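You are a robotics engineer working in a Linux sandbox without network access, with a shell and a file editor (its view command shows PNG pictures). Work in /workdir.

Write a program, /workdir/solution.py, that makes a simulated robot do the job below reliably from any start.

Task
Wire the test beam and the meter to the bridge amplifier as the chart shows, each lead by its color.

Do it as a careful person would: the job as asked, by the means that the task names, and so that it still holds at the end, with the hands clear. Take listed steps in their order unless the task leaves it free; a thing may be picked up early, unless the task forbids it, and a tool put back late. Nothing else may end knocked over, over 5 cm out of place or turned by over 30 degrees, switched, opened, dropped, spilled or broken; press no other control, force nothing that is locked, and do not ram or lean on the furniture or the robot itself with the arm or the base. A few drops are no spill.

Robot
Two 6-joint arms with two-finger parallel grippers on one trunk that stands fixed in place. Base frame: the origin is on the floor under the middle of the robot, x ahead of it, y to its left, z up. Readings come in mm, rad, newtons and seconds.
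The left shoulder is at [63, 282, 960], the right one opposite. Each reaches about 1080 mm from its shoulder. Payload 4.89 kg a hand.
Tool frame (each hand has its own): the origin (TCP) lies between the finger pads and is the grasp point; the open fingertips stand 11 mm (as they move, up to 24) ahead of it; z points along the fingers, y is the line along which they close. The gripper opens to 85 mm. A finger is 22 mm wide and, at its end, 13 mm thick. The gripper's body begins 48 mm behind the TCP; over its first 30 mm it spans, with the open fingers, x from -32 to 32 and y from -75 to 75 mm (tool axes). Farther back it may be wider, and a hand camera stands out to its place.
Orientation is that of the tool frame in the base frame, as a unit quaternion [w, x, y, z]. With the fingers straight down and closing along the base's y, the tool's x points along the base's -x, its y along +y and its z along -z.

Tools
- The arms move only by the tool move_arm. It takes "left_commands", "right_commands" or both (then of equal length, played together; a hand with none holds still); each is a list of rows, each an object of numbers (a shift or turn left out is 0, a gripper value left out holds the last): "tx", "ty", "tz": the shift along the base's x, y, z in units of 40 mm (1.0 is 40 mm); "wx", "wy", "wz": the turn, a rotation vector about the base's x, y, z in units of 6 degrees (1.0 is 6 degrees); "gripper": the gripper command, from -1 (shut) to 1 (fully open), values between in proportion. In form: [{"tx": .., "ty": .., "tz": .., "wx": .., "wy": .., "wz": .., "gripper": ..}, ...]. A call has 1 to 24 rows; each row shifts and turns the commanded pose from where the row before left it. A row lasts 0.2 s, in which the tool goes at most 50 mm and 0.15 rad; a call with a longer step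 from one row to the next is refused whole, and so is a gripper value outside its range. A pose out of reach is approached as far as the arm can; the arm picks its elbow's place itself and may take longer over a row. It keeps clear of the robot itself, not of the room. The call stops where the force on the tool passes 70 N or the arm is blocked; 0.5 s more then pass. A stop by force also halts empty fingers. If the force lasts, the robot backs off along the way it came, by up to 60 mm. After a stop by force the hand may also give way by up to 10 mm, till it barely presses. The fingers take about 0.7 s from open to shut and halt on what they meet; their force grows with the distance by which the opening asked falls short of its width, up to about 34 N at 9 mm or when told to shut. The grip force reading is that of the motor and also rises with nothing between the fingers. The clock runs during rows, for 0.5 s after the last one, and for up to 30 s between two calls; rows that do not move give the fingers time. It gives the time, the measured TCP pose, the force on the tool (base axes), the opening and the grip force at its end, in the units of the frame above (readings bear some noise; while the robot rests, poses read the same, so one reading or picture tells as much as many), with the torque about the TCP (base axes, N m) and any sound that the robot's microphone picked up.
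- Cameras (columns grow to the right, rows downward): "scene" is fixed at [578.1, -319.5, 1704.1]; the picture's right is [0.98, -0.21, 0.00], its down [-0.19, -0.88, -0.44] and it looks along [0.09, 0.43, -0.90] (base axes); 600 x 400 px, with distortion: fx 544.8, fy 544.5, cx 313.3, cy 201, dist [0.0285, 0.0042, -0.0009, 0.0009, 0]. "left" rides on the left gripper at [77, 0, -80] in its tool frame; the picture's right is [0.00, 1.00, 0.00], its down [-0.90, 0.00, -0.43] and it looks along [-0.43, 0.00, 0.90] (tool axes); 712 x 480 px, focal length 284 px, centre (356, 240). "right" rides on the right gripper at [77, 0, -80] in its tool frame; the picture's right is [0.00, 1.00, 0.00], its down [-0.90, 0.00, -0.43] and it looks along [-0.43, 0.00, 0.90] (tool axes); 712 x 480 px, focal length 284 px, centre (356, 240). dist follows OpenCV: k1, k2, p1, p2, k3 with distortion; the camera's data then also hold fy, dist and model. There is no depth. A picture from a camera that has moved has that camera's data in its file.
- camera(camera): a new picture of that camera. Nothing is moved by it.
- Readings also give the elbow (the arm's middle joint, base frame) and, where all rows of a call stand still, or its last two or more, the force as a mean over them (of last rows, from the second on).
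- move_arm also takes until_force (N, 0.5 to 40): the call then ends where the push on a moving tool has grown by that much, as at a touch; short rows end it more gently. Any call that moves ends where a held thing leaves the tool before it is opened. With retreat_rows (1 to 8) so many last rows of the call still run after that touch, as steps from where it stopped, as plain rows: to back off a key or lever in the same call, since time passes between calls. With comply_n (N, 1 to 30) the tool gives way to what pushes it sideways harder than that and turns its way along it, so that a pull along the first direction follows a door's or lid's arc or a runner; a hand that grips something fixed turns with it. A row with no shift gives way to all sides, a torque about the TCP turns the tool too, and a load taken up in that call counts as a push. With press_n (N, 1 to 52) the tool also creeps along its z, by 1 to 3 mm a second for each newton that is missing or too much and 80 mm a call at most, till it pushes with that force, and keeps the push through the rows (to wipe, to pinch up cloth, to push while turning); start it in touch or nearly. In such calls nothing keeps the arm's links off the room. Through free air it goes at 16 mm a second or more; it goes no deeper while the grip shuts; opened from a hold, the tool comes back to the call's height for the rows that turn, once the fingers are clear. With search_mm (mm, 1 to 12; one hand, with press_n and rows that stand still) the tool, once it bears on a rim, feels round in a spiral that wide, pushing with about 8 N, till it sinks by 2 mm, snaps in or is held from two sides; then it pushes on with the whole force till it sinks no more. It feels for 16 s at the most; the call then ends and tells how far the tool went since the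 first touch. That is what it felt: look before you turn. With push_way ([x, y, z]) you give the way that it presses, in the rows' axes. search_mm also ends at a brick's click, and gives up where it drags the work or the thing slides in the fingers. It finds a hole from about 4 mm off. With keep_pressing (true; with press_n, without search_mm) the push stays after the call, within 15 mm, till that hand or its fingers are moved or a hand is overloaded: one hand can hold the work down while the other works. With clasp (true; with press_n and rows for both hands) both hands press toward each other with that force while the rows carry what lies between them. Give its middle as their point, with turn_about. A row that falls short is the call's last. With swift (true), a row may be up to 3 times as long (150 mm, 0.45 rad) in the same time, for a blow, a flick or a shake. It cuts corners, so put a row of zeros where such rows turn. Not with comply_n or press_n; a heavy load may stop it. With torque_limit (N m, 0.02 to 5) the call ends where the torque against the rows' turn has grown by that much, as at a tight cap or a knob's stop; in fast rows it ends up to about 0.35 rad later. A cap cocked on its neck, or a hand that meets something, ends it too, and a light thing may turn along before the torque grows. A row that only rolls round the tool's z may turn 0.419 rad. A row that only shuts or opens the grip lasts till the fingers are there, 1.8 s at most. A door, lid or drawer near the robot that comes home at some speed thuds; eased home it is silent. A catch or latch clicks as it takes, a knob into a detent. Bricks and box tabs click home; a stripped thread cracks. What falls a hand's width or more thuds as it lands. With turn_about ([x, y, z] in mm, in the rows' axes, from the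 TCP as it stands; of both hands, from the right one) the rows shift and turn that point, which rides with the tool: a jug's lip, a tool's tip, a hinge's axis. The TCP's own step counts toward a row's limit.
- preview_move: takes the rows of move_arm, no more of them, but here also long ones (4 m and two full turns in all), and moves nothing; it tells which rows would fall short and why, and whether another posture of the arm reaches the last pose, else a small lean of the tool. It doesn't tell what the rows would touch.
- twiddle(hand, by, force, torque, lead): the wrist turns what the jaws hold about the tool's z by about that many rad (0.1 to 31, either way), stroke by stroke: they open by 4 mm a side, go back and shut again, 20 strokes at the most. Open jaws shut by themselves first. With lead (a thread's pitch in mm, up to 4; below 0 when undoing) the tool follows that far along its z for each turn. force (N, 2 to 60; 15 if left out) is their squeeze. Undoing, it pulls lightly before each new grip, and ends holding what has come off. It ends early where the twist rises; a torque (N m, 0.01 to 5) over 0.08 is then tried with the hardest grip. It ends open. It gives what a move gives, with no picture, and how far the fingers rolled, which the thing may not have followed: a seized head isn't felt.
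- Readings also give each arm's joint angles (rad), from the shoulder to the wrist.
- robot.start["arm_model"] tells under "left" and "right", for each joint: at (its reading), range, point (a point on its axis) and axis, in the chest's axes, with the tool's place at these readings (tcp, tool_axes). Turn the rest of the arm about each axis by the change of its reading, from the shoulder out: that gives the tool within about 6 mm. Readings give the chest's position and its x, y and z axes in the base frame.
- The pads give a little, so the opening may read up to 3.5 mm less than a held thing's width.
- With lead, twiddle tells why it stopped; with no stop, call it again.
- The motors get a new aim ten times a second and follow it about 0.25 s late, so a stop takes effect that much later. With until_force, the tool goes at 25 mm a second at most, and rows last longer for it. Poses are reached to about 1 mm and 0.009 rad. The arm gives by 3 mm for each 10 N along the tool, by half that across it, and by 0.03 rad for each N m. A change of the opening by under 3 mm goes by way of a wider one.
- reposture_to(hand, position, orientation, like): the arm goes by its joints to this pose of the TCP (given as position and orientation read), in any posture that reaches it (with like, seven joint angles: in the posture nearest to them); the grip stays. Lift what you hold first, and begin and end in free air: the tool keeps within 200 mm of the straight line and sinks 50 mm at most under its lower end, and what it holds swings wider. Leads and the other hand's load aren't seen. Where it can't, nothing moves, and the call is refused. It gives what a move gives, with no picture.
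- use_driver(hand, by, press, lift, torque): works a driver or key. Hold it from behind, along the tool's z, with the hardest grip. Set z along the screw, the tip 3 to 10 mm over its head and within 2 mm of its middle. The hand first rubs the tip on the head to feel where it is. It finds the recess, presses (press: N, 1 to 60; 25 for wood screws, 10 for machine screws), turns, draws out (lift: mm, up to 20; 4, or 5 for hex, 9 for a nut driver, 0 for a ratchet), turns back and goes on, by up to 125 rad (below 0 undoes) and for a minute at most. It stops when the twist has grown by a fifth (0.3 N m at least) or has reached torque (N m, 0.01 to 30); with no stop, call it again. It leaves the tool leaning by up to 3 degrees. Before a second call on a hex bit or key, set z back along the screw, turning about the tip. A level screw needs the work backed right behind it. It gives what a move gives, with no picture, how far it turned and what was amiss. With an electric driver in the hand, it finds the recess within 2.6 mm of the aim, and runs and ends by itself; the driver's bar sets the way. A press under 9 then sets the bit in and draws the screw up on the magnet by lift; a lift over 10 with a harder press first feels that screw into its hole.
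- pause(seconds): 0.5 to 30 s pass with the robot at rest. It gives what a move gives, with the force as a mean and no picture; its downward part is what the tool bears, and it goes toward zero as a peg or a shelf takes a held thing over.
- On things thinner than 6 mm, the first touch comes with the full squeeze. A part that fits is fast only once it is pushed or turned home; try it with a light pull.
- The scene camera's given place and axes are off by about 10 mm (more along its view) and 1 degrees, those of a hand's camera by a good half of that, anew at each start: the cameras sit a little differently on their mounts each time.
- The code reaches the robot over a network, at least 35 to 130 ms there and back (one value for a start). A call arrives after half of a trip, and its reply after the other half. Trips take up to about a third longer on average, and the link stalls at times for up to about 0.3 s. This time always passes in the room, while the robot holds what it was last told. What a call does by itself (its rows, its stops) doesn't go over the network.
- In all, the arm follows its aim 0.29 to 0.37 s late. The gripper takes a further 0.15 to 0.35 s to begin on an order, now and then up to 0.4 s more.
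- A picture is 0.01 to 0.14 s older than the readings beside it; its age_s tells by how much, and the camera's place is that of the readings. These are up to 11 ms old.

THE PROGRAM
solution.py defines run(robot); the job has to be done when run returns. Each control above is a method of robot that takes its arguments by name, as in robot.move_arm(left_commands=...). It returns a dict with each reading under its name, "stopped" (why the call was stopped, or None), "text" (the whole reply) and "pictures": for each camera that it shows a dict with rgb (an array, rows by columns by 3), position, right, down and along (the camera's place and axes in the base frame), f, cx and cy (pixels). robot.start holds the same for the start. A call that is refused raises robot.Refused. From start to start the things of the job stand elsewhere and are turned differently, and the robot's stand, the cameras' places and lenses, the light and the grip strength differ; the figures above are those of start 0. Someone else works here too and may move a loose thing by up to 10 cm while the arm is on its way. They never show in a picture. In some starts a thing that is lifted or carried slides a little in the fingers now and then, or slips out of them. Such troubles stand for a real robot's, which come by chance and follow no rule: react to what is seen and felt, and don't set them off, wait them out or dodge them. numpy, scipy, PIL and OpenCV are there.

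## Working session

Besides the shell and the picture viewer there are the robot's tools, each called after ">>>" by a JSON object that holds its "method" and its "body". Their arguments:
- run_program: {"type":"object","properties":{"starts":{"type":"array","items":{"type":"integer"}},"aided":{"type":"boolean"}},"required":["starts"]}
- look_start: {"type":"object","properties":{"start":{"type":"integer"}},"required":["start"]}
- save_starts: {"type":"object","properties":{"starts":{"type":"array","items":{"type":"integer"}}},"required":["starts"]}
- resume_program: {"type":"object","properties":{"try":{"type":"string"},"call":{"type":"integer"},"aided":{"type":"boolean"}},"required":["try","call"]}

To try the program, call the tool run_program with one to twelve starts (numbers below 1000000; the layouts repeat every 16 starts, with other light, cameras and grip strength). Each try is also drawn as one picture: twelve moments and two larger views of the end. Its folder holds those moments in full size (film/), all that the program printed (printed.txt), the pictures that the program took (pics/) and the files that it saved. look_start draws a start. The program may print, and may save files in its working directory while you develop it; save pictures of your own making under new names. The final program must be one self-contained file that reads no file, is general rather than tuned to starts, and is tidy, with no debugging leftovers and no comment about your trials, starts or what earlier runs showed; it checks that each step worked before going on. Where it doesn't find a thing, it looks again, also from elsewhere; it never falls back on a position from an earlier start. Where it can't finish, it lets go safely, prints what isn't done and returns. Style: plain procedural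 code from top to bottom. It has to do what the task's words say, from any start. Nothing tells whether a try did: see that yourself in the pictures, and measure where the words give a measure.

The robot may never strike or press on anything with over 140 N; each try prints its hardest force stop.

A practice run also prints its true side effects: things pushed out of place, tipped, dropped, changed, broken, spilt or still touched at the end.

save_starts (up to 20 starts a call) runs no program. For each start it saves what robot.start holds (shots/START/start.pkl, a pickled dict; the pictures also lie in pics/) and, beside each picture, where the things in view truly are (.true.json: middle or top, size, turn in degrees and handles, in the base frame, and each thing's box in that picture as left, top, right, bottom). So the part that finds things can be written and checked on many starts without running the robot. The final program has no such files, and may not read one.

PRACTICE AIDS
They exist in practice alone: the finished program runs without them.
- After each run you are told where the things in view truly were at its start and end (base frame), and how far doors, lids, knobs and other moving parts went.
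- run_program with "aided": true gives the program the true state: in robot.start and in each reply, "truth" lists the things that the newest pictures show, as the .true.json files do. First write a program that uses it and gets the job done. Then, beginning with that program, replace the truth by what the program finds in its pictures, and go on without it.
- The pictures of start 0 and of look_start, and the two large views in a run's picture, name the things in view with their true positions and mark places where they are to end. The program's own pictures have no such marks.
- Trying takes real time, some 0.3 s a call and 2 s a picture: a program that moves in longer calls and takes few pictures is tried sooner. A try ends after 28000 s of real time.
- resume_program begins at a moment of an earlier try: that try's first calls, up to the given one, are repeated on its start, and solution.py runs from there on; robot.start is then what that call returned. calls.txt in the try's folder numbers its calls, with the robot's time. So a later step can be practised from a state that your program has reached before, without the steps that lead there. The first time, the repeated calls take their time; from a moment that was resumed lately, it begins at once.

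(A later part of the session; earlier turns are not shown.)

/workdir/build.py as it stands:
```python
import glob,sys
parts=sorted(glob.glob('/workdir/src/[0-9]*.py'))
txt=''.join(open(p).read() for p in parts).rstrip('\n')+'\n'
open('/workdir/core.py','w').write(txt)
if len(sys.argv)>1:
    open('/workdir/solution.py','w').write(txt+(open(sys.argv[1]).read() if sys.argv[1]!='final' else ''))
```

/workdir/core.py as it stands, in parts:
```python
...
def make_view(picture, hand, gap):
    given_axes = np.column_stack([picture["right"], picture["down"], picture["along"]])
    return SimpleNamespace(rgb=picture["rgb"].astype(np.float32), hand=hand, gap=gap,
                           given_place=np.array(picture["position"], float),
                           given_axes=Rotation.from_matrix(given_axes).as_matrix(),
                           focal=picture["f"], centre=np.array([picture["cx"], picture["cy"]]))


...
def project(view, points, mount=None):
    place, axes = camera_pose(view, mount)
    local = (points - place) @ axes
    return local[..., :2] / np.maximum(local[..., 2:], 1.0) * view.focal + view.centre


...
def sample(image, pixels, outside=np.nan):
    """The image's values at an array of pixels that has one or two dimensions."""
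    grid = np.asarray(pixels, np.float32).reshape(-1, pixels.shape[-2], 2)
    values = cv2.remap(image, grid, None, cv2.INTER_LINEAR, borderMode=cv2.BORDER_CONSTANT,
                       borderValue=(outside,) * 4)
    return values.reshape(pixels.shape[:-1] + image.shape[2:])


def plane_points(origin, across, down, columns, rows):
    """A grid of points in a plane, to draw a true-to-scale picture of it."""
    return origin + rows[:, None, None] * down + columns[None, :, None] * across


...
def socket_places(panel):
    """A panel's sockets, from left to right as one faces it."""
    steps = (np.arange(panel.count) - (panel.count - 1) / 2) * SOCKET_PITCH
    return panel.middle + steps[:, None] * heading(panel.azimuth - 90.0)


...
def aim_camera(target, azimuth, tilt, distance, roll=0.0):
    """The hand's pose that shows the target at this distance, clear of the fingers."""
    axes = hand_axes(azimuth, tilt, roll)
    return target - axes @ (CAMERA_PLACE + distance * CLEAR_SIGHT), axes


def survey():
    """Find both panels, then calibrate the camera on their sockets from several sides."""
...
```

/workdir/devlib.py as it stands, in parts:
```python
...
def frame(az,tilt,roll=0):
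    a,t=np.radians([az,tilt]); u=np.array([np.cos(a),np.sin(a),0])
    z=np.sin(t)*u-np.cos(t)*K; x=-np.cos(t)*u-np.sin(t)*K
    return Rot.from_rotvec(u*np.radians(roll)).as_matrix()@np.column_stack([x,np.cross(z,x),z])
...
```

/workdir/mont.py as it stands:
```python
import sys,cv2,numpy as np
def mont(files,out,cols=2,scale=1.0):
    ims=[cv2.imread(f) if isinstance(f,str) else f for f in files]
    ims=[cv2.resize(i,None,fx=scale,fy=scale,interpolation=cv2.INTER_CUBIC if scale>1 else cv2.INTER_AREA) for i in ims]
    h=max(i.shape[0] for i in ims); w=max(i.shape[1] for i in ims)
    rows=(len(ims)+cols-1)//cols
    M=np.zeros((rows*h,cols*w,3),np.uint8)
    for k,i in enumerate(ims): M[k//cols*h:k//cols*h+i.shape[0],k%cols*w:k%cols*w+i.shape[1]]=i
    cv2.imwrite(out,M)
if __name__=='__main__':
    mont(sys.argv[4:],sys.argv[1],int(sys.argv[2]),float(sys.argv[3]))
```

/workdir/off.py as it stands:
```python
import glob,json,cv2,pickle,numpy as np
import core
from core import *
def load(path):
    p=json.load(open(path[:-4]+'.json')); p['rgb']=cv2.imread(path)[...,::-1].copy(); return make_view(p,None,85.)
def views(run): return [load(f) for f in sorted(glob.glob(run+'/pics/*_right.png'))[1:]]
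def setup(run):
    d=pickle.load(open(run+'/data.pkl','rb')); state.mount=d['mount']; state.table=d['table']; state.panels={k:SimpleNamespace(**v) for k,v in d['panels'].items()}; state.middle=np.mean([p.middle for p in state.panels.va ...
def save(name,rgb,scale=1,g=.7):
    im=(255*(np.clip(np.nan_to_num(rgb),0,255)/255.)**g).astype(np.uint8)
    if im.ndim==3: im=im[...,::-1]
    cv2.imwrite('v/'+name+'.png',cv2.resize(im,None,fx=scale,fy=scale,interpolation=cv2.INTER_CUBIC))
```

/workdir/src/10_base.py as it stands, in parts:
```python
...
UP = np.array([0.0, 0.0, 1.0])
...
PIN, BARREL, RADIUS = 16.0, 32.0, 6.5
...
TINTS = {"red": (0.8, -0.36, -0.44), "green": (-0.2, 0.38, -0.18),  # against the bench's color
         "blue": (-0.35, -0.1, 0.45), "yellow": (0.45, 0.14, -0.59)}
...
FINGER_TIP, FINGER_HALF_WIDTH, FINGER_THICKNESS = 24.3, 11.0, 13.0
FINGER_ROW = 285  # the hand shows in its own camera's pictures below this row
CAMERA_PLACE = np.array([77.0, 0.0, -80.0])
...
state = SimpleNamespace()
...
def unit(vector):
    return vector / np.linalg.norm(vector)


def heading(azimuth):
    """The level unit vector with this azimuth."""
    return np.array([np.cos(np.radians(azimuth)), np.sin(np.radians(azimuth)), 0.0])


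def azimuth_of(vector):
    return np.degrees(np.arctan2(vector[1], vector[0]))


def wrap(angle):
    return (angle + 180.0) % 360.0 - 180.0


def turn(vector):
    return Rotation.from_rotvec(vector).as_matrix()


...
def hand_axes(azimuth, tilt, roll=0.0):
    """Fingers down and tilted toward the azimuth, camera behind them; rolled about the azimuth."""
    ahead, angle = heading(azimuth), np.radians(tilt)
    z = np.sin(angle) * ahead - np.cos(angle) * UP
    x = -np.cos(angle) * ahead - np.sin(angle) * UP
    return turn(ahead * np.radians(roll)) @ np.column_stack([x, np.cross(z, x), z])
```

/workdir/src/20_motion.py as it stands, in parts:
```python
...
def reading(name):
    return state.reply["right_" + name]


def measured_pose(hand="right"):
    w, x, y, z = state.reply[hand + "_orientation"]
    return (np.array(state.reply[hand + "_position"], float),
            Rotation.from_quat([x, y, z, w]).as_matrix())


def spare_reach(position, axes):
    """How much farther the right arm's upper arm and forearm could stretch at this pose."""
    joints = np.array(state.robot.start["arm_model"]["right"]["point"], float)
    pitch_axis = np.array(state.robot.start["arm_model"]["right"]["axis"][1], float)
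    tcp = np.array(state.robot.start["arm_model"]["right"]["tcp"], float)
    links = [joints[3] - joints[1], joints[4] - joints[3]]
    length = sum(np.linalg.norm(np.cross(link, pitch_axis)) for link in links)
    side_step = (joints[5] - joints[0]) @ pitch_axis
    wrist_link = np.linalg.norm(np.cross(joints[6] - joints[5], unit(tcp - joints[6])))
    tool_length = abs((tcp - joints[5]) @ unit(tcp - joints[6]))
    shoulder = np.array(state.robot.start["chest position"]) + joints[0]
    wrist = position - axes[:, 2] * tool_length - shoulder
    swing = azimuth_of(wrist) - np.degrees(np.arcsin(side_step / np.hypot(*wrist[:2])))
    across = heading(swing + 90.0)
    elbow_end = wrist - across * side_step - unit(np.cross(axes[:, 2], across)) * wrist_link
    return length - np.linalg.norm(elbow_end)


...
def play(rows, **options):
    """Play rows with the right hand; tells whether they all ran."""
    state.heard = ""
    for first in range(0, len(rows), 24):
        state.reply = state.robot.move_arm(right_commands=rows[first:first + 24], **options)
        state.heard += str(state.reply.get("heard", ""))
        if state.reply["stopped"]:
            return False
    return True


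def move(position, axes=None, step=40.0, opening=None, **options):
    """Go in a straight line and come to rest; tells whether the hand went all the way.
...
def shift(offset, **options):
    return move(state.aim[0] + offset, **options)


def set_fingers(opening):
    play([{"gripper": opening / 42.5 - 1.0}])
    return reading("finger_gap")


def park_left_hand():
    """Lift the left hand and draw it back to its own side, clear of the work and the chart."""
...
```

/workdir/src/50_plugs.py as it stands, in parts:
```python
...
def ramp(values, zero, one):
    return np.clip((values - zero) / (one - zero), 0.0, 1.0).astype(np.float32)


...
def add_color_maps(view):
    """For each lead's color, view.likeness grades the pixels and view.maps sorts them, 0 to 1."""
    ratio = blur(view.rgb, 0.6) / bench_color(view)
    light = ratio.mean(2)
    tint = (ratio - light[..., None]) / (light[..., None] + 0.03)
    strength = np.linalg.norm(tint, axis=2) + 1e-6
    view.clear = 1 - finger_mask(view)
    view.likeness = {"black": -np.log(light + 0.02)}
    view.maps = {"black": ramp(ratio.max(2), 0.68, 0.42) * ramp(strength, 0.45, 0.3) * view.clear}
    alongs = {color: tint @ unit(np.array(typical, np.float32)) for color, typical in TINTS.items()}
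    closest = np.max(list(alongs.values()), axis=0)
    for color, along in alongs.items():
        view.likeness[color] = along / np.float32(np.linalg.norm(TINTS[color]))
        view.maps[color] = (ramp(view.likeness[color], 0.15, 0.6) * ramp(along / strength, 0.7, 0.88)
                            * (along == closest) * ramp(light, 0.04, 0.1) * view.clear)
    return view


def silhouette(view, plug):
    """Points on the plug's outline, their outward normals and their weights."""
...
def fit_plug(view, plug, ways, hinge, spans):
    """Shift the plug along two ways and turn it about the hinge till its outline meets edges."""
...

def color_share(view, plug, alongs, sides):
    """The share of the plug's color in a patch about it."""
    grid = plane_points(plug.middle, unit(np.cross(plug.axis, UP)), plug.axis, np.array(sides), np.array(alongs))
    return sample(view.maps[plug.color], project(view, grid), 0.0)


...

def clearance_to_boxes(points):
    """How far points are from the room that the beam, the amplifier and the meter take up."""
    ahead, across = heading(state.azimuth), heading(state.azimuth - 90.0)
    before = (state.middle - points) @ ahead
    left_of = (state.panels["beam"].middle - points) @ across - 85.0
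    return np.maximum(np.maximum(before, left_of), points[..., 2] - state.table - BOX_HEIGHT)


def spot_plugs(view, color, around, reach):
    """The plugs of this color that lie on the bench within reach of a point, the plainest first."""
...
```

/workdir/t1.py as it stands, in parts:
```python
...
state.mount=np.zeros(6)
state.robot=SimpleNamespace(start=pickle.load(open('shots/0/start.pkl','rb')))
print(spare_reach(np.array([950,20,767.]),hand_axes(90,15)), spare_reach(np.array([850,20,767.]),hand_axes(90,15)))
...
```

```bash
cd /workdir && python3 - <<'EOF'
import pickle
st=pickle.load(open('shots/0/start.pkl','rb')); print(st.keys()); print(st['arm_model']['right']['range'], st['arm_model']['right']['at'])
p='/workdir/src/50_plugs.py'; s=open(p).read()
old=s[s.index("def color_share"):s.index("def clearance_to_boxes")]
new='''def about_plug(view, image, plug, alongs, sides):
    """The image's values on a level grid laid out along and across the plug."""
    grid = plane_points(plug.middle, unit(np.cross(plug.axis, UP)), plug.axis, np.array(sides), np.array(alongs))
    return sample(image, project(view, grid), 0.0)


def plug_match(view, plug):
    """Up to 1, for a sharp-edged barrel with free sides, a sleeve behind it and none before it."""
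    alongs, reach = np.linspace(-14.0, 14.0, 15), np.linspace(21.0, 33.0, 7)
    share, likeness = view.maps[plug.color], view.likeness[plug.color]
    barrel = about_plug(view, share, plug, alongs, [-4.0, -2.0, 0.0, 2.0, 4.0]).mean()
    behind = about_plug(view, share, plug, -reach, [-2.0, -1.0, 0.0, 1.0, 2.0]).mean()
    before = about_plug(view, share, plug, reach + 4.0, [-4.0, -2.0, 0.0, 2.0, 4.0]).mean()
    across = np.median(about_plug(view, likeness, plug, alongs, [-15.0, -4.0, 4.0, 15.0]), axis=0)
    stands_out = ramp(across[1:3].mean() - max(across[0], across[3]), -0.5, 0.5)
    return (min(barrel / 0.85, 1.0) * min(0.2 + plug.edges, 1.0) * stands_out
            * (0.7 + 0.3 * behind) * (1 - 0.3 * before))


'''
s=s.replace(old,new)
s=s.replace('''    return view


def silhouette''','''    view.things = np.max([view.maps[color] for color in TINTS] + [thin_dark(view)], axis=0)
    return view


def thin_dark(view):
    """The black cables and plugs, without their soft shadows."""
    ridge = cv2.morphologyEx(view.likeness["black"], cv2.MORPH_TOPHAT, np.ones((15, 15), np.uint8))
    return view.maps["black"] * np.maximum(ramp(ridge, 0.25, 0.45), ramp(view.likeness["black"], 1.0, 1.2))


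def silhouette''')
open(p,'w').write(s)
EOF
cat > src/60_pick.py <<'EOF'


# ---------------------------------------------------------------- picking up

def look_at_bench():
    return add_color_maps(look())


def rise(height):
    """Go straight up till the hand is at least this high over the bench."""
    if state.aim[0][2] < state.table + height - 1.0:
        move(np.r_[state.aim[0][:2], state.table + height])


def touch_height(tilt):
    """How high the hand is over the bench when its fingertips touch it."""
    return FINGER_TIP * np.cos(np.radians(tilt)) + FINGER_HALF_WIDTH * np.sin(np.radians(tilt))


def hand_points(position, axes, opening):
    """Points all over the fingers, the knuckles and the gripper's body."""
    levels = np.array([(24.0, 11.0, 12.0), (0.0, 11.0, 15.0), (-20.0, 19.0, 27.0), (-47.0, 19.0, 52.0),
                       (-48.0, 32.0, 52.0), (-78.0, 37.0, 52.0)])
    levels = np.concatenate([np.linspace(low, high, 4) for low, high in zip(levels, levels[1:])])
    points = [(x * depth, y * (opening / 2 + width), z) for z, depth, width in levels
              for x in (-1, 0, 1) for y in np.linspace(-1, 1, 9)]
    return position + np.array(points + [CAMERA_PLACE + (25, y, 15) for y in (-30, 0, 30)]) @ axes.T


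def hand_clearance(position, axes, opening):
    """How far the hand would be from the boxes and from the plugs that stick in them."""
    points = hand_points(position, axes, opening)
    clearance = clearance_to_boxes(points).min()
    for job in state.jobs:
        if job.done:
            plug = job.socket - np.arange(0.0, 46.0, 5.0)[:, None] * job.inward
            above = points[:, None] + np.maximum(plug[0, 2] - points[:, None, 2:], 0.0) * UP
            clearance = min(clearance, np.linalg.norm(above - plug, axis=2).min() - RADIUS)
    return clearance


def grasp_at(plug, tilt, skew, back):
    """The grasp with this tilt, turned by skew from the plug's axis, back from the barrel's middle."""
    azimuth, slope = azimuth_of(plug.axis) + skew, np.tan(np.radians(tilt))
    axes = hand_axes(azimuth, tilt)
    contact = (min(5.0 / slope, 2 * FINGER_HALF_WIDTH) - 5.0 * slope) / 2
    corner = plug.middle - back * plug.axis - contact * heading(azimuth)
    position = np.r_[corner[:2], state.table + FINGER_LIFT] - axes @ (FINGER_HALF_WIDTH, 0.0, FINGER_TIP)
    opening = 21.0 + 26.0 * abs(np.sin(np.radians(skew)))
    return SimpleNamespace(position=position, axes=axes, azimuth=azimuth, tilt=tilt, opening=opening,
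                           fit_to_plug_in=tilt <= 24 and abs(skew) <= 15 and 0 <= back <= 7)


def clutter(view, grasp):
    """How much of the bench under the open fingers other things cover, in square mm."""
    ahead = heading(grasp.azimuth)
    tips = grasp.position + FINGER_TIP * grasp.axes[:, 2]
    sides = np.arange(max(RADIUS + 2.5, grasp.opening / 2 - 2.0), grasp.opening / 2 + FINGER_THICKNESS)
    grid = plane_points(np.r_[tips[:2], state.table + 4.0], np.cross(ahead, UP), ahead,
                        np.r_[-sides, sides], np.arange(-13.0, 13.0))
    return sample(view.things, project(view, grid), 0.0).sum()


def choose_grasp(view, plug):
    """The best grasp within reach and clear of the boxes, or None."""
    best = None
    for tilt in (15, 24, 32):
        for skew in (0, -15, 15, -30, 30, -45, 45, 180):
            for back in (3.0, 7.0, 0.0, -6.0, 12.0):
                grasp = grasp_at(plug, tilt, skew, back)
                grasp.cost = (tilt - 15 + 0.5 * min(abs(skew), 50) + abs(back - 3.0)
                              + 40.0 * (not grasp.fit_to_plug_in) + 0.5 * clutter(view, grasp))
                if best is not None and grasp.cost >= best.cost:
                    continue
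                if (min(spare_reach(grasp.position + lift * UP, grasp.axes) for lift in (0, 40)) > 6.0
                        and hand_clearance(grasp.position, grasp.axes, grasp.opening) > 2.0):
                    best = grasp
    return best


def hover_over(plug):
    """Look at the plug from close by, and follow it if it lies elsewhere; gives the view and the plug."""
    for _ in range(4):
        azimuth = azimuth_of(plug.axis)
        slew = np.clip(wrap(azimuth - state.azimuth), -100.0, 100.0)
        position, axes = aim_camera(plug.middle, state.azimuth + slew, 5.0, 190.0)
        while spare_reach(position, axes) < 10.0:
            position = position - 10.0 * unit(position - shoulder_place()) * (1, 1, 0)
        while hand_clearance(position, axes, 85.0) < 10.0:
            position = position + 10.0 * UP
        rise(min(position[2] - state.table, 110.0))
        move(position, axes, opening=60.0)
        view = look_at_bench()
        near = spot_plugs(view, plug.color, plug.middle, 40.0)
        if not near:
            return view, None
        seen = min(near, key=lambda each: np.linalg.norm(each.middle - plug.middle))
        if np.linalg.norm(seen.middle - plug.middle) < 15.0:
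            return view, seen
        plug = seen
    return view, None


def touch_down(lowest):
    """Sink till the hand bears on something; gives its height there, or None."""
    move(np.r_[state.aim[0][:2], lowest], step=2.0, until_force=3.0)
    for _ in range(4):
        if reading("wrist_force")[2] > 2.0:
            return reading("position")[2]
        shift(-1.2 * UP)
    return None


def grip(plug, grasp):
    """Take the plug off the bench; gives its place in the tool frame, or None."""
    move(grasp.position + 60.0 * UP, grasp.axes, opening=grasp.opening)
    move(grasp.position + 16.0 * UP)
    touch = touch_down(grasp.position[2] - FINGER_LIFT - 1.5)
    bench = None if touch is None else touch - touch_height(grasp.tilt)
    note("touch", None if bench is None else bench - state.table)
    if bench is None or bench - state.table > 6.0:
        return None
    move(np.r_[grasp.position[:2], touch + FINGER_LIFT])
    if not 2 * RADIUS - 1.5 < set_fingers(0.0) < 2 * RADIUS + 1.5:
        note("gap", reading("finger_gap"))
        set_fingers(grasp.opening)
        return None
    position, axes = measured_pose()
    ahead = heading(grasp.azimuth) * np.sign(heading(grasp.azimuth) @ plug.axis)
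    height = (bench if abs(bench - state.table) < 2.5 else state.table) + RADIUS
    middle = (np.r_[plug.middle[:2], height] - position) @ axes
    return SimpleNamespace(color=plug.color, middle=middle * (1, 0, 1), axis=ahead @ axes * (1, 0, 1))


def see_held(held):
    """Where the held plug shows in the tool frame."""
    view = look_at_bench()
    position, axes = view.hand
    guess = SimpleNamespace(color=held.color, middle=position + axes @ held.middle, axis=axes @ held.axis)
    plug = fit_plug(view, guess, (guess.axis, np.cross(guess.axis, axes[:, 1])), axes[:, 1], (6.0, 0.0, 0.0))
    note("seen", (plug.middle - guess.middle) @ guess.axis, plug.edges, held.middle, held.axis)
    return SimpleNamespace(color=held.color, middle=(plug.middle - position) @ axes, axis=plug.axis @ axes)
EOF
cat > src/70_insert.py <<'EOF'


# ---------------------------------------------------------------- plugging in

def pose_for(held, middle, axis, roll=0.0):
    """The hand's pose that brings the held plug's barrel to this place and direction."""
    side = turn(axis * np.radians(roll)) @ np.cross(UP, axis)
    in_tool = np.column_stack([held.axis, (0, 1, 0), np.cross(held.axis, (0, 1, 0))])
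    axes = np.column_stack([axis, side, np.cross(axis, side)]) @ in_tool.T
    if axes[2, 2] > 0:
        axes = turn(axis * np.pi) @ axes
    return middle - axes @ held.middle, axes


def holding():
    return reading("finger_gap") > 2 * RADIUS - 2.0


def pin_depth(held, job):
    position, axes = measured_pose()
    return (position + axes @ (held.middle + (BARREL / 2 + PIN) * held.axis) - job.socket) @ job.inward


def push_in(held, job):
    """Push the pin ahead, giving way sideways; tells whether it snapped home."""
    for _ in range(16):
        force, depth = np.array(reading("wrist_force")), pin_depth(held, job)
        push, limit = -force @ job.inward, 8.0 if depth < 4.0 else 24.0
        note("push", depth, force, state.heard)
        if "snap" in state.heard:
            return True
        if push > limit or not holding() or depth > PIN + 5.0:
            return False
        step = np.clip((limit + 3.0 - push) / 4.0, 1.0, 4.0) + max(-depth - 1.0, 0.0)
        sideways = (force + push * job.inward) / 8.0 * (depth > 2.0)
        shift(step * job.inward + sideways, step=3.0)
    return False


def plug_in(held, job):
    """Carry the held plug to its socket and push it home; tells whether it is seated."""
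    seated = job.socket - BARREL / 2 * job.inward
    for roll in (0.0, -8.0, -15.0, -22.0):
        position, axes = pose_for(held, seated, job.inward, roll)
        if spare_reach(position, axes) > 20.0:
            break
    ready = position - (PIN + 5.0) * job.inward
    move(np.r_[state.aim[0][:2], ready[2] + 25.0], step=20.0)
    see_held(held)
    if not (holding() and move(ready + 25.0 * UP - 5.0 * job.inward, axes, step=20.0)):
        return False
    across = np.cross(job.inward, UP)
    for right, up in ((0, 0), (0, 2), (0, -2), (2, 0), (-2, 0), (0, 4), (0, -4)):
        move(ready + right * across + up * UP, step=10.0)
        if not holding():
            return False
        see_held(held)
        if push_in(held, job):
            note("home", (measured_pose()[0] - position), right, up)
            return True
        shift(-(max(pin_depth(held, job), 0.0) + 6.0) * job.inward, step=4.0)
    return False


def let_go():
    """Take the load off the hand, open it a little and lift it away."""
    shift(np.array(reading("wrist_force")) / 5.0)
    set_fingers(23.0)
    shift(-50.0 * state.aim[1][:, 2], step=15.0)
    rise(110.0)


def lay_down(held, middle, axis):
    """Put the held plug on the bench and let go of it."""
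    position, axes = pose_for(held, np.r_[middle[:2], state.table + RADIUS], axis)
    height = max(state.aim[0][2], position[2] + 15.0)
    move(np.r_[state.aim[0][:2], height], step=20.0)
    if holding() and move(np.r_[position[:2], height], axes, step=20.0):
        move(position + 14.0 * UP, step=20.0)
        move(position - 3.0 * UP, step=2.0, until_force=3.0)
        shift(1.5 * UP)
    set_fingers(23.0)
    shift(30.0 * UP, step=15.0)
    rise(110.0)
EOF
cat > src/90_job.py <<'EOF'


# ---------------------------------------------------------------- the job

def make_jobs(wiring):
    """One job for each plug; wiring maps a color to its sockets, as (panel name, index)."""
    return [SimpleNamespace(color=color, panel=name, index=index, done=False, failures=0,
                            socket=socket_places(state.panels[name])[index],
                            inward=heading(state.panels[name].azimuth))
            for color, ends in wiring.items() for name, index in ends]


def overview(sideways=0.0):
    """A picture of the bench in front of the panels."""
    rise(130.0)
    move(state.middle - 100.0 * heading(state.azimuth) + sideways * heading(state.azimuth - 90.0) + 230.0 * UP,
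         hand_axes(state.azimuth, 0.0), opening=85.0)
    return look_at_bench()


def is_plugged_in(view, plug):
    """Whether a sighting is only a plug that sticks in a socket, seen against the bench."""
    for job in state.jobs:
        if job.done and job.color == plug.color:
            seated = project(view, job.socket - np.linspace(0.0, 45.0, 10)[:, None] * job.inward)
            if np.linalg.norm(seated - project(view, plug.middle), axis=1).min() < 8.0:
                return True
    return False


def loose_plugs(view, color):
    around = state.middle - 130.0 * heading(state.azimuth)
    return [plug for plug in spot_plugs(view, color, around, 430.0) if not is_plugged_in(view, plug)]


def next_pair(view, color):
    """The job to do next on this lead and the plug for it; the lead's ends are not to cross."""
    across = heading(state.azimuth - 90.0)
    jobs = sorted((job for job in state.jobs if job.color == color and not job.done),
                  key=lambda job: job.socket @ across)
    plugs = sorted(loose_plugs(view, color)[:len(jobs)], key=lambda plug: plug.middle @ across)
    if len(plugs) < len(jobs):
        return None
    pairs = list(zip(jobs, plugs, plugs[::-1]))
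    return max(pairs, key=lambda pair: np.linalg.norm(pair[0].socket - pair[2].middle))[:2]


def do_job(job, plug):
    view, plug = hover_over(plug)
    grasp = plug and choose_grasp(view, plug)
    note("grasp", plug and (plug.middle, azimuth_of(plug.axis), plug.match),
         grasp and (grasp.tilt, grasp.azimuth, grasp.cost))
    held = grasp and grip(plug, grasp)
    if not held:
        return False
    see_held(held)
    if grasp.fit_to_plug_in and plug_in(held, job):
        let_go()
        return True
    lay_down(held, job.socket - 90.0 * job.inward, job.inward)
    return False


def run(robot):
    state.robot, state.reply = robot, robot.start
    state.aim, state.aim_count = measured_pose(), 4
    park_left_hand()
    if not survey():
        print("Not done: the sockets were not found.")
        return
    state.middle = np.mean([panel.middle for panel in state.panels.values()], axis=0)
    state.azimuth = np.mean([panel.azimuth for panel in state.panels.values()])
    wiring = {"red": [("beam", 1), ("amplifier", 0)], "blue": [("beam", 2), ("amplifier", 3)],
              "green": [("beam", 3), ("amplifier", 2)], "black": [("beam", 0), ("amplifier", 1)],
              "yellow": [("amplifier", 4)]}
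    state.jobs = make_jobs(wiring)
    for color in wiring:
        for _ in range(5):
            if all(job.done for job in state.jobs if job.color == color):
                break
            pair = next_pair(overview(), color)
            note("pair", color, pair and (pair[0].panel, pair[1].middle, azimuth_of(pair[1].axis)))
            if pair:
                pair[0].done = do_job(*pair)
    overview()
    print("Not done:", [(job.color, job.panel) for job in state.jobs if not job.done])
EOF
python3 - <<'EOF'
p='/workdir/src/10_base.py'; s=open(p).read()
s=s.replace("FINGER_ROW =","FINGER_LIFT = 1.2  # the fingertips shut this high over the bench\nFINGER_ROW =")
open(p,'w').write(s)
p='/workdir/src/20_motion.py'; s=open(p).read()
s=s.replace('''def spare_reach''','''def shoulder_place():
    return np.add(state.robot.start["chest position"], state.robot.start["arm_model"]["right"]["point"][0])


def spare_reach''')
s=s.replace('''    shoulder = np.array(state.robot.start["chest position"]) + joints[0]
    wrist = position - axes[:, 2] * tool_length - shoulder
''','''    wrist = position - axes[:, 2] * tool_length - shoulder_place()
''')
s=s.replace('''state.heard += str(state.reply.get("heard", ""))''','''state.heard += "".join(line for line in state.reply["text"].splitlines() if line.startswith("heard"))''')
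open(p,'w').write(s)
EOF
cat > dev_log.py <<'EOF'


# ---- development only
import pickle as _pk
_LOG=[]; _VIEWS=[]
def _fmt(x):
    if isinstance(x,(float,np.floating)): return '%.2f'%x if abs(x)<10 else '%.1f'%x
    if isinstance(x,np.ndarray): return '['+' '.join(_fmt(float(y)) for y in x.ravel())+']'
    if isinstance(x,(tuple,list)): return '('+' '.join(_fmt(y) for y in x)+')'
    return str(x)
def note(*a):
    print('c%d t%.0f v%d'%(state.robot.n,state.reply['clock'],len(_VIEWS)-1),*[_fmt(x) for x in a])
class _Proxy:
    def __init__(s,r): s.r=r; s.n=0; s.start=r.start; s.Refused=r.Refused; s.last=None
    def __getattr__(s,k):
        f=getattr(s.r,k)
        def g(*a,**kw):
            out=f(*a,**kw)
            if k!='preview_move': s.n+=1
            if k=='camera': s.last=out
            elif k=='move_arm':
                F=np.linalg.norm(out['right_wrist_force']); h=[l for l in out['text'].splitlines() if l.startswith('heard')]
                if (out['stopped'] and 'until_force' not in kw) or F>30 or (h and 'snap' not in h[0]): print('c%d !! stop'%s.n,out['stopped'],out['right_wrist_force'],h)
                _LOG.append((s.n,out['clock'],out['right_position'],out['right_wrist_force'],out['right_finger_gap'],out['stopped']))
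            return out
        return g
_look=look
def look():
    v=_look(); r=state.robot.last
    _VIEWS.append(dict(pic=r['pictures']['right'],hand=v.hand,gap=v.gap,truth=r.get('truth'),n=state.robot.n))
    return v
_run=run
def run(robot):
    try: _run(_Proxy(robot))
    finally:
        _pk.dump(dict(data=_VIEWS,log=_LOG,mount=state.mount,panels={k:vars(v) for k,v in state.panels.items()},table=state.table),open('data.pkl','wb'))
EOF
python3 build.py dev_log.py && python3 -c "import solution"; df -h /workdir | tail -1
```

```text
dict_keys(['stopped', 'text', 'clock', 'left_position', 'left_orientation', 'left_wrist_force', 'left_torque', 'left_finger_gap', 'left_grasp_force', 'left_joint angles', 'left_elbow', 'right_position', 'right_orientation', 'right_wrist_force', 'right_torque', 'right_finger_gap', 'right_grasp_force', 'right_joint angles', 'right_elbow', 'chest position', 'chest axes', 'pictures', 'arm_model'])
[[-2.96706, 2.96706], [-1.65806, 1.95477], [0.0, 0.0], [0.03491, 2.86234], [-1.15192, 4.76475], [-2.96706, 2.96706], [-3.05433, 3.05433]] [-0.08186, 0.23771, 0.0, 1.4666, 1.70431, 1.57097, -0.08186]
/dev/vda        252G  1.9G   80G   3% /
```

>>> {"method": "run_program", "body": {"starts": [2], "aided": true}}

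```text
start 2: the program ran to its end; ended at 538 s after 432 calls; force stops 0; side effects: none; picture: runs/009_start2/film.png
truly, at the start (base frame, mm): red lead middle [453.0, -209.0, 743.0]; red plug middle [420.0, -97.0, 746.0], turned -2.0 degrees; red plug middle [492.0, -100.0, 746.0], turned -2.0 degrees; black lead middle [278.0, -194.0, 743.0]; black plug middle [293.0, -79.0, 746.0], turned -25.0 degrees; black plug middle [358.0, -109.0, 746.0], turned -25.0 degrees; green lead middle [740.0, -174.0, 743.0]; green plug middle [678.0, -76.0, 746.0], turned 15.0 degrees; green plug middle [747.0, -58.0, 746.0], turned 15.0 degrees; blue lead middle [582.0, -186.0, 743.0]; blue plug middle [543.0, -76.0, 746.0], turned 2.0 degrees; blue plug middle [614.0, -74.0, 746.0], turned 2.0 degrees; yellow lead middle [848.0, -126.0, 743.0]; yellow plug middle [810.0, -82.0, 746.0], turned -2.0 degrees; wiring chart middle [576.0, 274.0, 873.0], turned -8.0 degrees
truly, at the end (base frame, mm): red lead middle [476.0, -86.0, 772.0]; red plug middle [417.0, -3.0, 785.0], turned 0.0 degrees; red plug middle [586.0, -4.0, 785.0], turned -1.0 degrees; black lead middle [502.0, -93.0, 768.0]; black plug middle [381.0, -3.0, 785.0], turned 0.0 degrees; black plug middle [622.0, -3.0, 785.0], turned 0.0 degrees; green lead middle [571.0, -105.0, 764.0]; green plug middle [489.0, -3.0, 785.0], turned 0.0 degrees; green plug middle [658.0, -3.0, 785.0], turned 0.0 degrees; blue lead middle [571.0, -75.0, 775.0]; blue plug middle [453.0, -4.0, 785.0], turned 0.0 degrees; blue plug middle [694.0, -5.0, 785.0], turned 1.0 degrees; yellow lead middle [783.0, -92.0, 755.0]; yellow plug middle [730.0, -3.0, 785.0], turned 0.0 degrees; wiring chart middle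 [576.0, 274.0, 873.0], turned -8.0 degrees
5 64.4 0.00)
c332 t412 v52 touch -0.06
c336 t415 v53 seen -0.23 0.35 [-2.48 0.00 22.4] [-0.97 -0.00 0.26]
c339 t418 v54 seen -1.00 0.27 [-2.48 0.00 22.4] [-0.97 -0.00 0.26]
c343 t425 v55 seen -2.00 0.32 [-2.48 0.00 22.4] [-0.97 -0.00 0.26]
c343 t425 v55 push -5.17 [-0.80 -0.10 -0.40] 
c344 t426 v55 push 0.07 [-0.60 -8.20 -0.30] 
c348 t430 v56 seen -1.53 0.30 [-2.48 0.00 22.4] [-0.97 -0.00 0.26]
c348 t430 v56 push -5.51 [-0.20 -0.60 0.00] 
c349 t431 v56 push 2.39 [-1.50 -0.70 -1.50] 
c350 t432 v56 push 3.66 [-3.00 -2.20 0.50] 
c351 t434 v56 push 5.23 [-2.10 -3.70 0.50] 
c352 t435 v56 push 8.90 [-2.70 -4.00 0.10] 
c353 t436 v56 push 10.8 [-3.20 -9.20 1.00] 
c354 t437 v56 push 13.7 [-1.70 -9.30 0.50] 
c355 t439 v56 push 15.6 [-1.00 -15.1 0.30] heard: snap
c355 t439 v56 home [-0.70 -0.17 1.93] 0 2
c362 t447 v57 pair black (beam [355.0 -88.9 746.3] 166.0)
c365 t454 v58 grasp ([355.0 -88.3 746.3] 165.3 0.92) (15 165.3 0.00)
c370 t462 v58 touch -0.16
c374 t465 v59 seen -0.88 0.26 [-2.11 -0.00 22.1] [-0.97 -0.00 0.26]
c377 t468 v60 seen -1.41 0.32 [-2.11 -0.00 22.1] [-0.97 -0.00 0.26]
c381 t474 v61 seen 0.59 0.25 [-2.11 -0.00 22.1] [-0.97 -0.00 0.26]
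c381 t474 v61 push -4.97 [0.10 -0.60 -0.60] 
c382 t476 v61 push 0.63 [-0.90 -0.70 -0.20] 
c383 t477 v61 push 3.83 [-2.10 -2.90 0.60] 
c384 t478 v61 push 4.63 [0.90 -3.90 2.00] 
c385 t479 v61 push 8.83 [-1.90 -4.90 2.60] 
c386 t480 v61 push 10.6 [-0.20 -10.5 4.70] 
c387 t482 v61 push 15.2 [-1.80 -8.10 1.40] heard: snap
c387 t482 v61 home [-0.07 -0.64 1.34] 0 0
c394 t490 v62 pair yellow (amplifier [809.4 -89.3 746.3] 87.2)
c397 t496 v63 grasp ([810.1 -89.6 746.3] 87.9 0.95) (15 87.9 0.00)
c401 t503 v63 touch 0.04
c405 t506 v64 seen -0.48 0.25 [-1.98 0.00 21.3] [-0.97 -0.00 0.26]
c408 t509 v65 seen -0.06 0.30 [-1.98 0.00 21.3] [-0.97 -0.00 0.26]
c412 t514 v66 seen 0.58 0.28 [-1.98 0.00 21.3] [-0.97 -0.00 0.26]
c412 t514 v66 push -6.63 [-0.20 -0.30 0.10] 
c413 t515 v66 push 0.11 [-1.80 -2.70 -0.20] 
c414 t516 v66 push 0.28 [-2.90 -4.90 0.20] 
c415 t517 v66 push 0.56 [-2.90 -8.40 1.80] 
c419 t521 v67 seen 0.05 0.30 [-1.98 0.00 21.3] [-0.97 -0.00 0.26]
c419 t521 v67 push -6.53 [1.00 0.10 -1.00] 
c420 t522 v67 push 1.21 [-1.40 -2.20 -0.40] 
c421 t524 v67 push 3.94 [-1.70 -1.80 -1.00] 
c422 t525 v67 push 5.08 [-1.70 -4.90 -0.50] 
c423 t526 v67 push 9.48 [-1.80 -5.00 -0.40] 
c424 t527 v67 push 11.3 [-1.50 -10.7 1.20] 
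c425 t528 v67 push 15.6 [-2.00 -8.60 0.40] heard: snap
c425 t528 v67 home [-0.30 -0.29 1.13] 0 2
Not done: []
```

View /workdir/runs/009_start2/film.png

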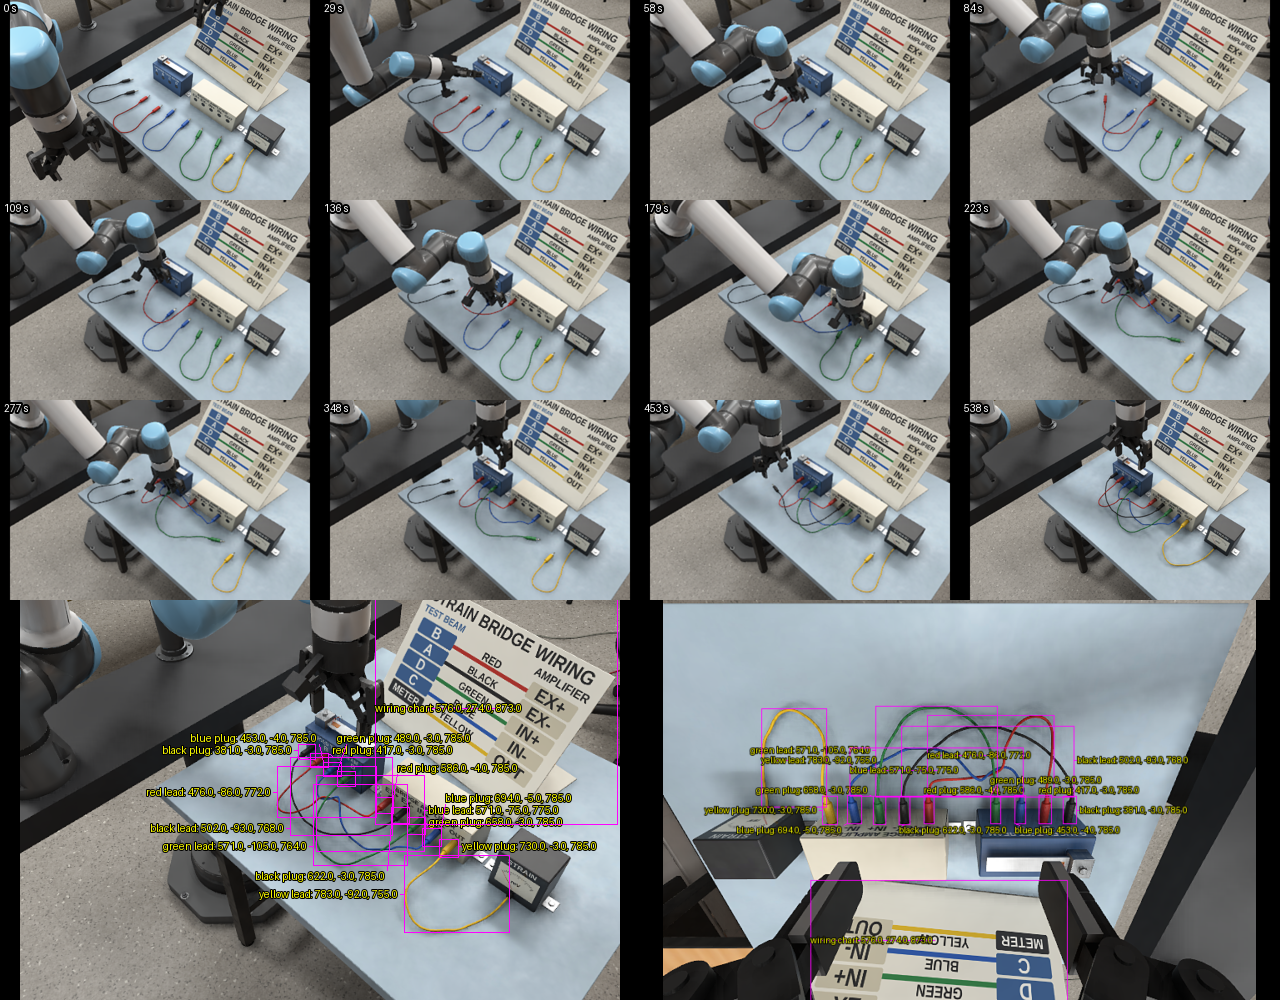

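```bash
cd /workdir && grep -v " push \| seen " runs/009_start2/printed.txt | cut -c1-150
```

```text
50 sockets sighted, median miss 0.16 px
c32 t41 v9 pair red (amplifier [491.9 -107.3 746.3] 88.4)
c35 t46 v10 grasp ([491.6 -107.3 746.3] 88.4 0.91) (15 88.4 0.00)
c39 t53 v10 touch -0.36
c56 t72 v13 home [-0.50 -1.45 0.63] 0 0
c63 t80 v14 pair red (beam [424.2 -101.4 746.3] 133.8)
c66 t84 v15 grasp ([424.0 -101.0 746.3] 133.2 0.90) (15 133.2 0.00)
c70 t91 v15 touch -0.06
c87 t110 v18 home [-0.57 -0.22 1.25] 0 0
c94 t118 v19 pair blue (beam [543.4 -84.0 746.3] 91.6)
c97 t123 v20 grasp ([543.4 -83.6 746.3] 91.6 0.93) (15 91.6 0.00)
c101 t130 v20 touch -0.06
c117 t148 v23 home [-0.27 -0.58 1.04] 0 0
c124 t156 v24 pair blue (amplifier [611.8 -78.5 746.3] 55.0)
c127 t161 v25 grasp ([611.9 -78.6 746.3] 55.0 0.92) (15 55.0 0.00)
c131 t168 v25 touch 0.04
c148 t187 v28 home [-0.50 -1.83 1.33] 0 0
c155 t196 v29 pair green (beam [679.7 -83.7 746.3] 105.1)
c158 t201 v30 grasp ([680.1 -84.0 746.3] 104.8 0.93) (15 104.8 2.30)
c162 t208 v30 touch -0.06
c252 t309 v40 pair green (beam [495.2 -97.2 746.3] 117.3)
c255 t313 v41 grasp ([495.0 -96.9 746.3] 117.3 0.91) (15 117.3 0.00)
c259 t320 v41 touch 0.04
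c277 t340 v44 home [-0.07 -0.47 0.64] 0 0
c284 t349 v45 pair green (amplifier [721.4 -67.2 746.3] 34.2)
c287 t354 v46 grasp ([721.6 -67.3 746.3] 34.2 0.92) (15 34.2 4.00)
c291 t361 v46 touch 0.04
c318 t390 v50 home [-0.50 0.54 1.54] 0 2
c325 t399 v51 pair black (amplifier [355.8 -116.4 746.3] 65.0)
c328 t405 v52 grasp ([354.8 -116.3 746.3] 64.4 0.93) (15 64.4 0.00)
c332 t412 v52 touch -0.06
c355 t439 v56 home [-0.70 -0.17 1.93] 0 2
c362 t447 v57 pair black (beam [355.0 -88.9 746.3] 166.0)
c365 t454 v58 grasp ([355.0 -88.3 746.3] 165.3 0.92) (15 165.3 0.00)
c370 t462 v58 touch -0.16
c387 t482 v61 home [-0.07 -0.64 1.34] 0 0
c394 t490 v62 pair yellow (amplifier [809.4 -89.3 746.3] 87.2)
c397 t496 v63 grasp ([810.1 -89.6 746.3] 87.9 0.95) (15 87.9 0.00)
c401 t503 v63 touch 0.04
c425 t528 v67 home [-0.30 -0.29 1.13] 0 2
Not done: []
```

```bash
cd /workdir && sed -n '/^c162/,/^c252/p' runs/009_start2/printed.txt | cut -c1-110 | head -60; cat > vw.py <<'EOF'
# vw.py run cols scale crop idx...
from off import *
from mont import mont
import sys
def getview(d,i):
    e=d['data'][i]; return make_view(e['pic'],e['hand'],e['gap'])
if __name__=='__main__':
    run=glob.glob('runs/'+sys.argv[1]+'*')[0] if not sys.argv[1].startswith('runs') else sys.argv[1]; d=setup(run); ims=[]
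    for a in sys.argv[5:]:
        im=d['data'][int(a)]['pic']['rgb'][...,::-1]
        if sys.argv[4]=='h': im=im[200:400,256:456]
        if sys.argv[4]=='m': im=im[60:400,176:536]
        im=cv2.resize((255*(im/255.)**.65).astype(np.uint8),None,fx=float(sys.argv[3]),fy=float(sys.argv[3]),interpolation=cv2.INTER_CUBIC); cv2.putText(im,a,(5,22),0,.8,(0,255,255),2); ims.append(im)
    mont(ims,'v/m.png',int(sys.argv[2]))
EOF
python3 vw.py 009_start2 4 2.2 h 31 32 33 34 37 39 42 44
```

```text
c162 t208 v30 touch -0.06
c166 t211 v31 seen 3.77 0.15 [0.41 0.00 25.2] [-0.96 0.00 0.27]
c169 t214 v32 seen 4.89 0.18 [0.41 0.00 25.2] [-0.96 0.00 0.27]
c173 t220 v33 seen 4.25 0.18 [0.41 0.00 25.2] [-0.96 0.00 0.27]
c173 t220 v33 push -4.38 [-0.50 -0.20 0.70] 
c174 t222 v33 push -0.49 [0.60 -2.00 -0.30] 
c175 t223 v33 push -0.26 [-0.60 -8.10 2.60] 
c179 t226 v34 seen 3.82 0.17 [0.41 0.00 25.2] [-0.96 0.00 0.27]
c179 t226 v34 push -5.58 [0.30 0.80 -0.40] 
c180 t228 v34 push 0.25 [-1.60 -6.10 2.10] 
c181 t229 v34 push 0.88 [-1.20 -8.60 3.20] 
c185 t232 v35 seen 3.88 0.20 [0.41 0.00 25.2] [-0.96 0.00 0.27]
c185 t232 v35 push -5.08 [0.30 0.40 -0.40] 
c186 t234 v35 push -0.42 [-1.30 -4.60 0.60] 
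c187 t235 v35 push -0.16 [-2.50 -12.1 1.40] 
c191 t238 v36 seen 0.18 0.18 [0.41 0.00 25.2] [-0.96 0.00 0.27]
c191 t238 v36 push -4.68 [0.40 0.20 0.10] 
c192 t240 v36 push -0.35 [1.20 -3.50 -0.10] 
c193 t241 v36 push -0.09 [0.30 -7.70 1.80] 
c194 t242 v36 push -0.09 [-0.40 -8.10 1.10] 
c198 t245 v37 seen 3.70 0.23 [0.41 0.00 25.2] [-0.96 0.00 0.27]
c198 t245 v37 push -5.78 [-0.50 -0.30 -0.30] 
c199 t247 v37 push -0.46 [0.60 -6.20 1.70] 
c200 t248 v37 push -0.40 [0.10 -11.2 1.80] 
c204 t251 v38 seen 3.82 0.18 [0.41 0.00 25.2] [-0.96 0.00 0.27]
c204 t251 v38 push -5.49 [0.50 0.20 -0.30] 
c205 t253 v38 push 0.81 [-0.60 -0.10 -0.20] 
c206 t254 v38 push 3.14 [0.10 -4.20 0.10] 
c207 t255 v38 push 3.91 [-0.80 -5.40 0.40] 
c208 t256 v38 push 4.71 [-1.10 -8.30 1.40] 
c209 t258 v38 push 8.04 [1.00 -10.3 0.40] 
c210 t259 v38 push 8.92 [-0.80 -21.5 0.80] 
c211 t260 v38 push 9.12 [0.80 -23.2 -1.90] 
c212 t261 v38 push 11.0 [1.20 -23.1 -1.00] 
c213 t262 v38 push 11.7 [0.10 -23.6 -1.20] 
c214 t263 v38 push 11.9 [0.60 -23.0 -1.30] 
c215 t264 v38 push 14.7 [-0.70 -22.6 -1.50] 
c216 t265 v38 push 15.1 [-1.10 -21.5 -0.30] 
c217 t266 v38 push 16.6 [0.10 -21.9 -2.10] 
c218 t268 v38 push 18.1 [0.70 -20.4 -1.50] 
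c219 t269 v38 push 18.2 [-0.40 -25.4 -2.00] 
c223 t273 v39 seen -3.00 0.42 [0.41 0.00 25.2] [-0.96 0.00 0.27]
c223 t273 v39 push -5.89 [-0.30 -0.40 0.70] 
c224 t275 v39 push 1.28 [0.10 -0.10 0.40] 
c225 t276 v39 push 4.28 [-0.40 -0.10 0.30] 
c226 t277 v39 push 5.21 [-0.50 -8.80 1.20] 
c227 t278 v39 push 5.35 [-0.30 -21.5 2.00] 
c228 t279 v39 push 6.75 [0.50 -22.3 1.80] 
c229 t280 v39 push 7.55 [0.50 -22.1 2.20] 
c230 t282 v39 push 8.95 [-1.10 -21.7 2.70] 
c231 t283 v39 push 10.6 [0.40 -23.5 2.90] 
c232 t284 v39 push 11.8 [-1.60 -23.5 2.90] 
c233 t285 v39 push 12.8 [0.50 -23.1 3.20] 
c234 t286 v39 push 13.3 [0.00 -23.4 3.60] 
c235 t287 v39 push 13.8 [0.50 -21.4 3.60] 
c236 t288 v39 push 14.9 [-0.30 -23.1 4.40] 
c237 t289 v39 push 16.4 [1.40 -22.0 4.90] 
c238 t290 v39 push 17.6 [-0.80 -21.7 5.30] 
c252 t309 v40 pair green (beam [495.2 -97.2 746.3] 117.3)
```

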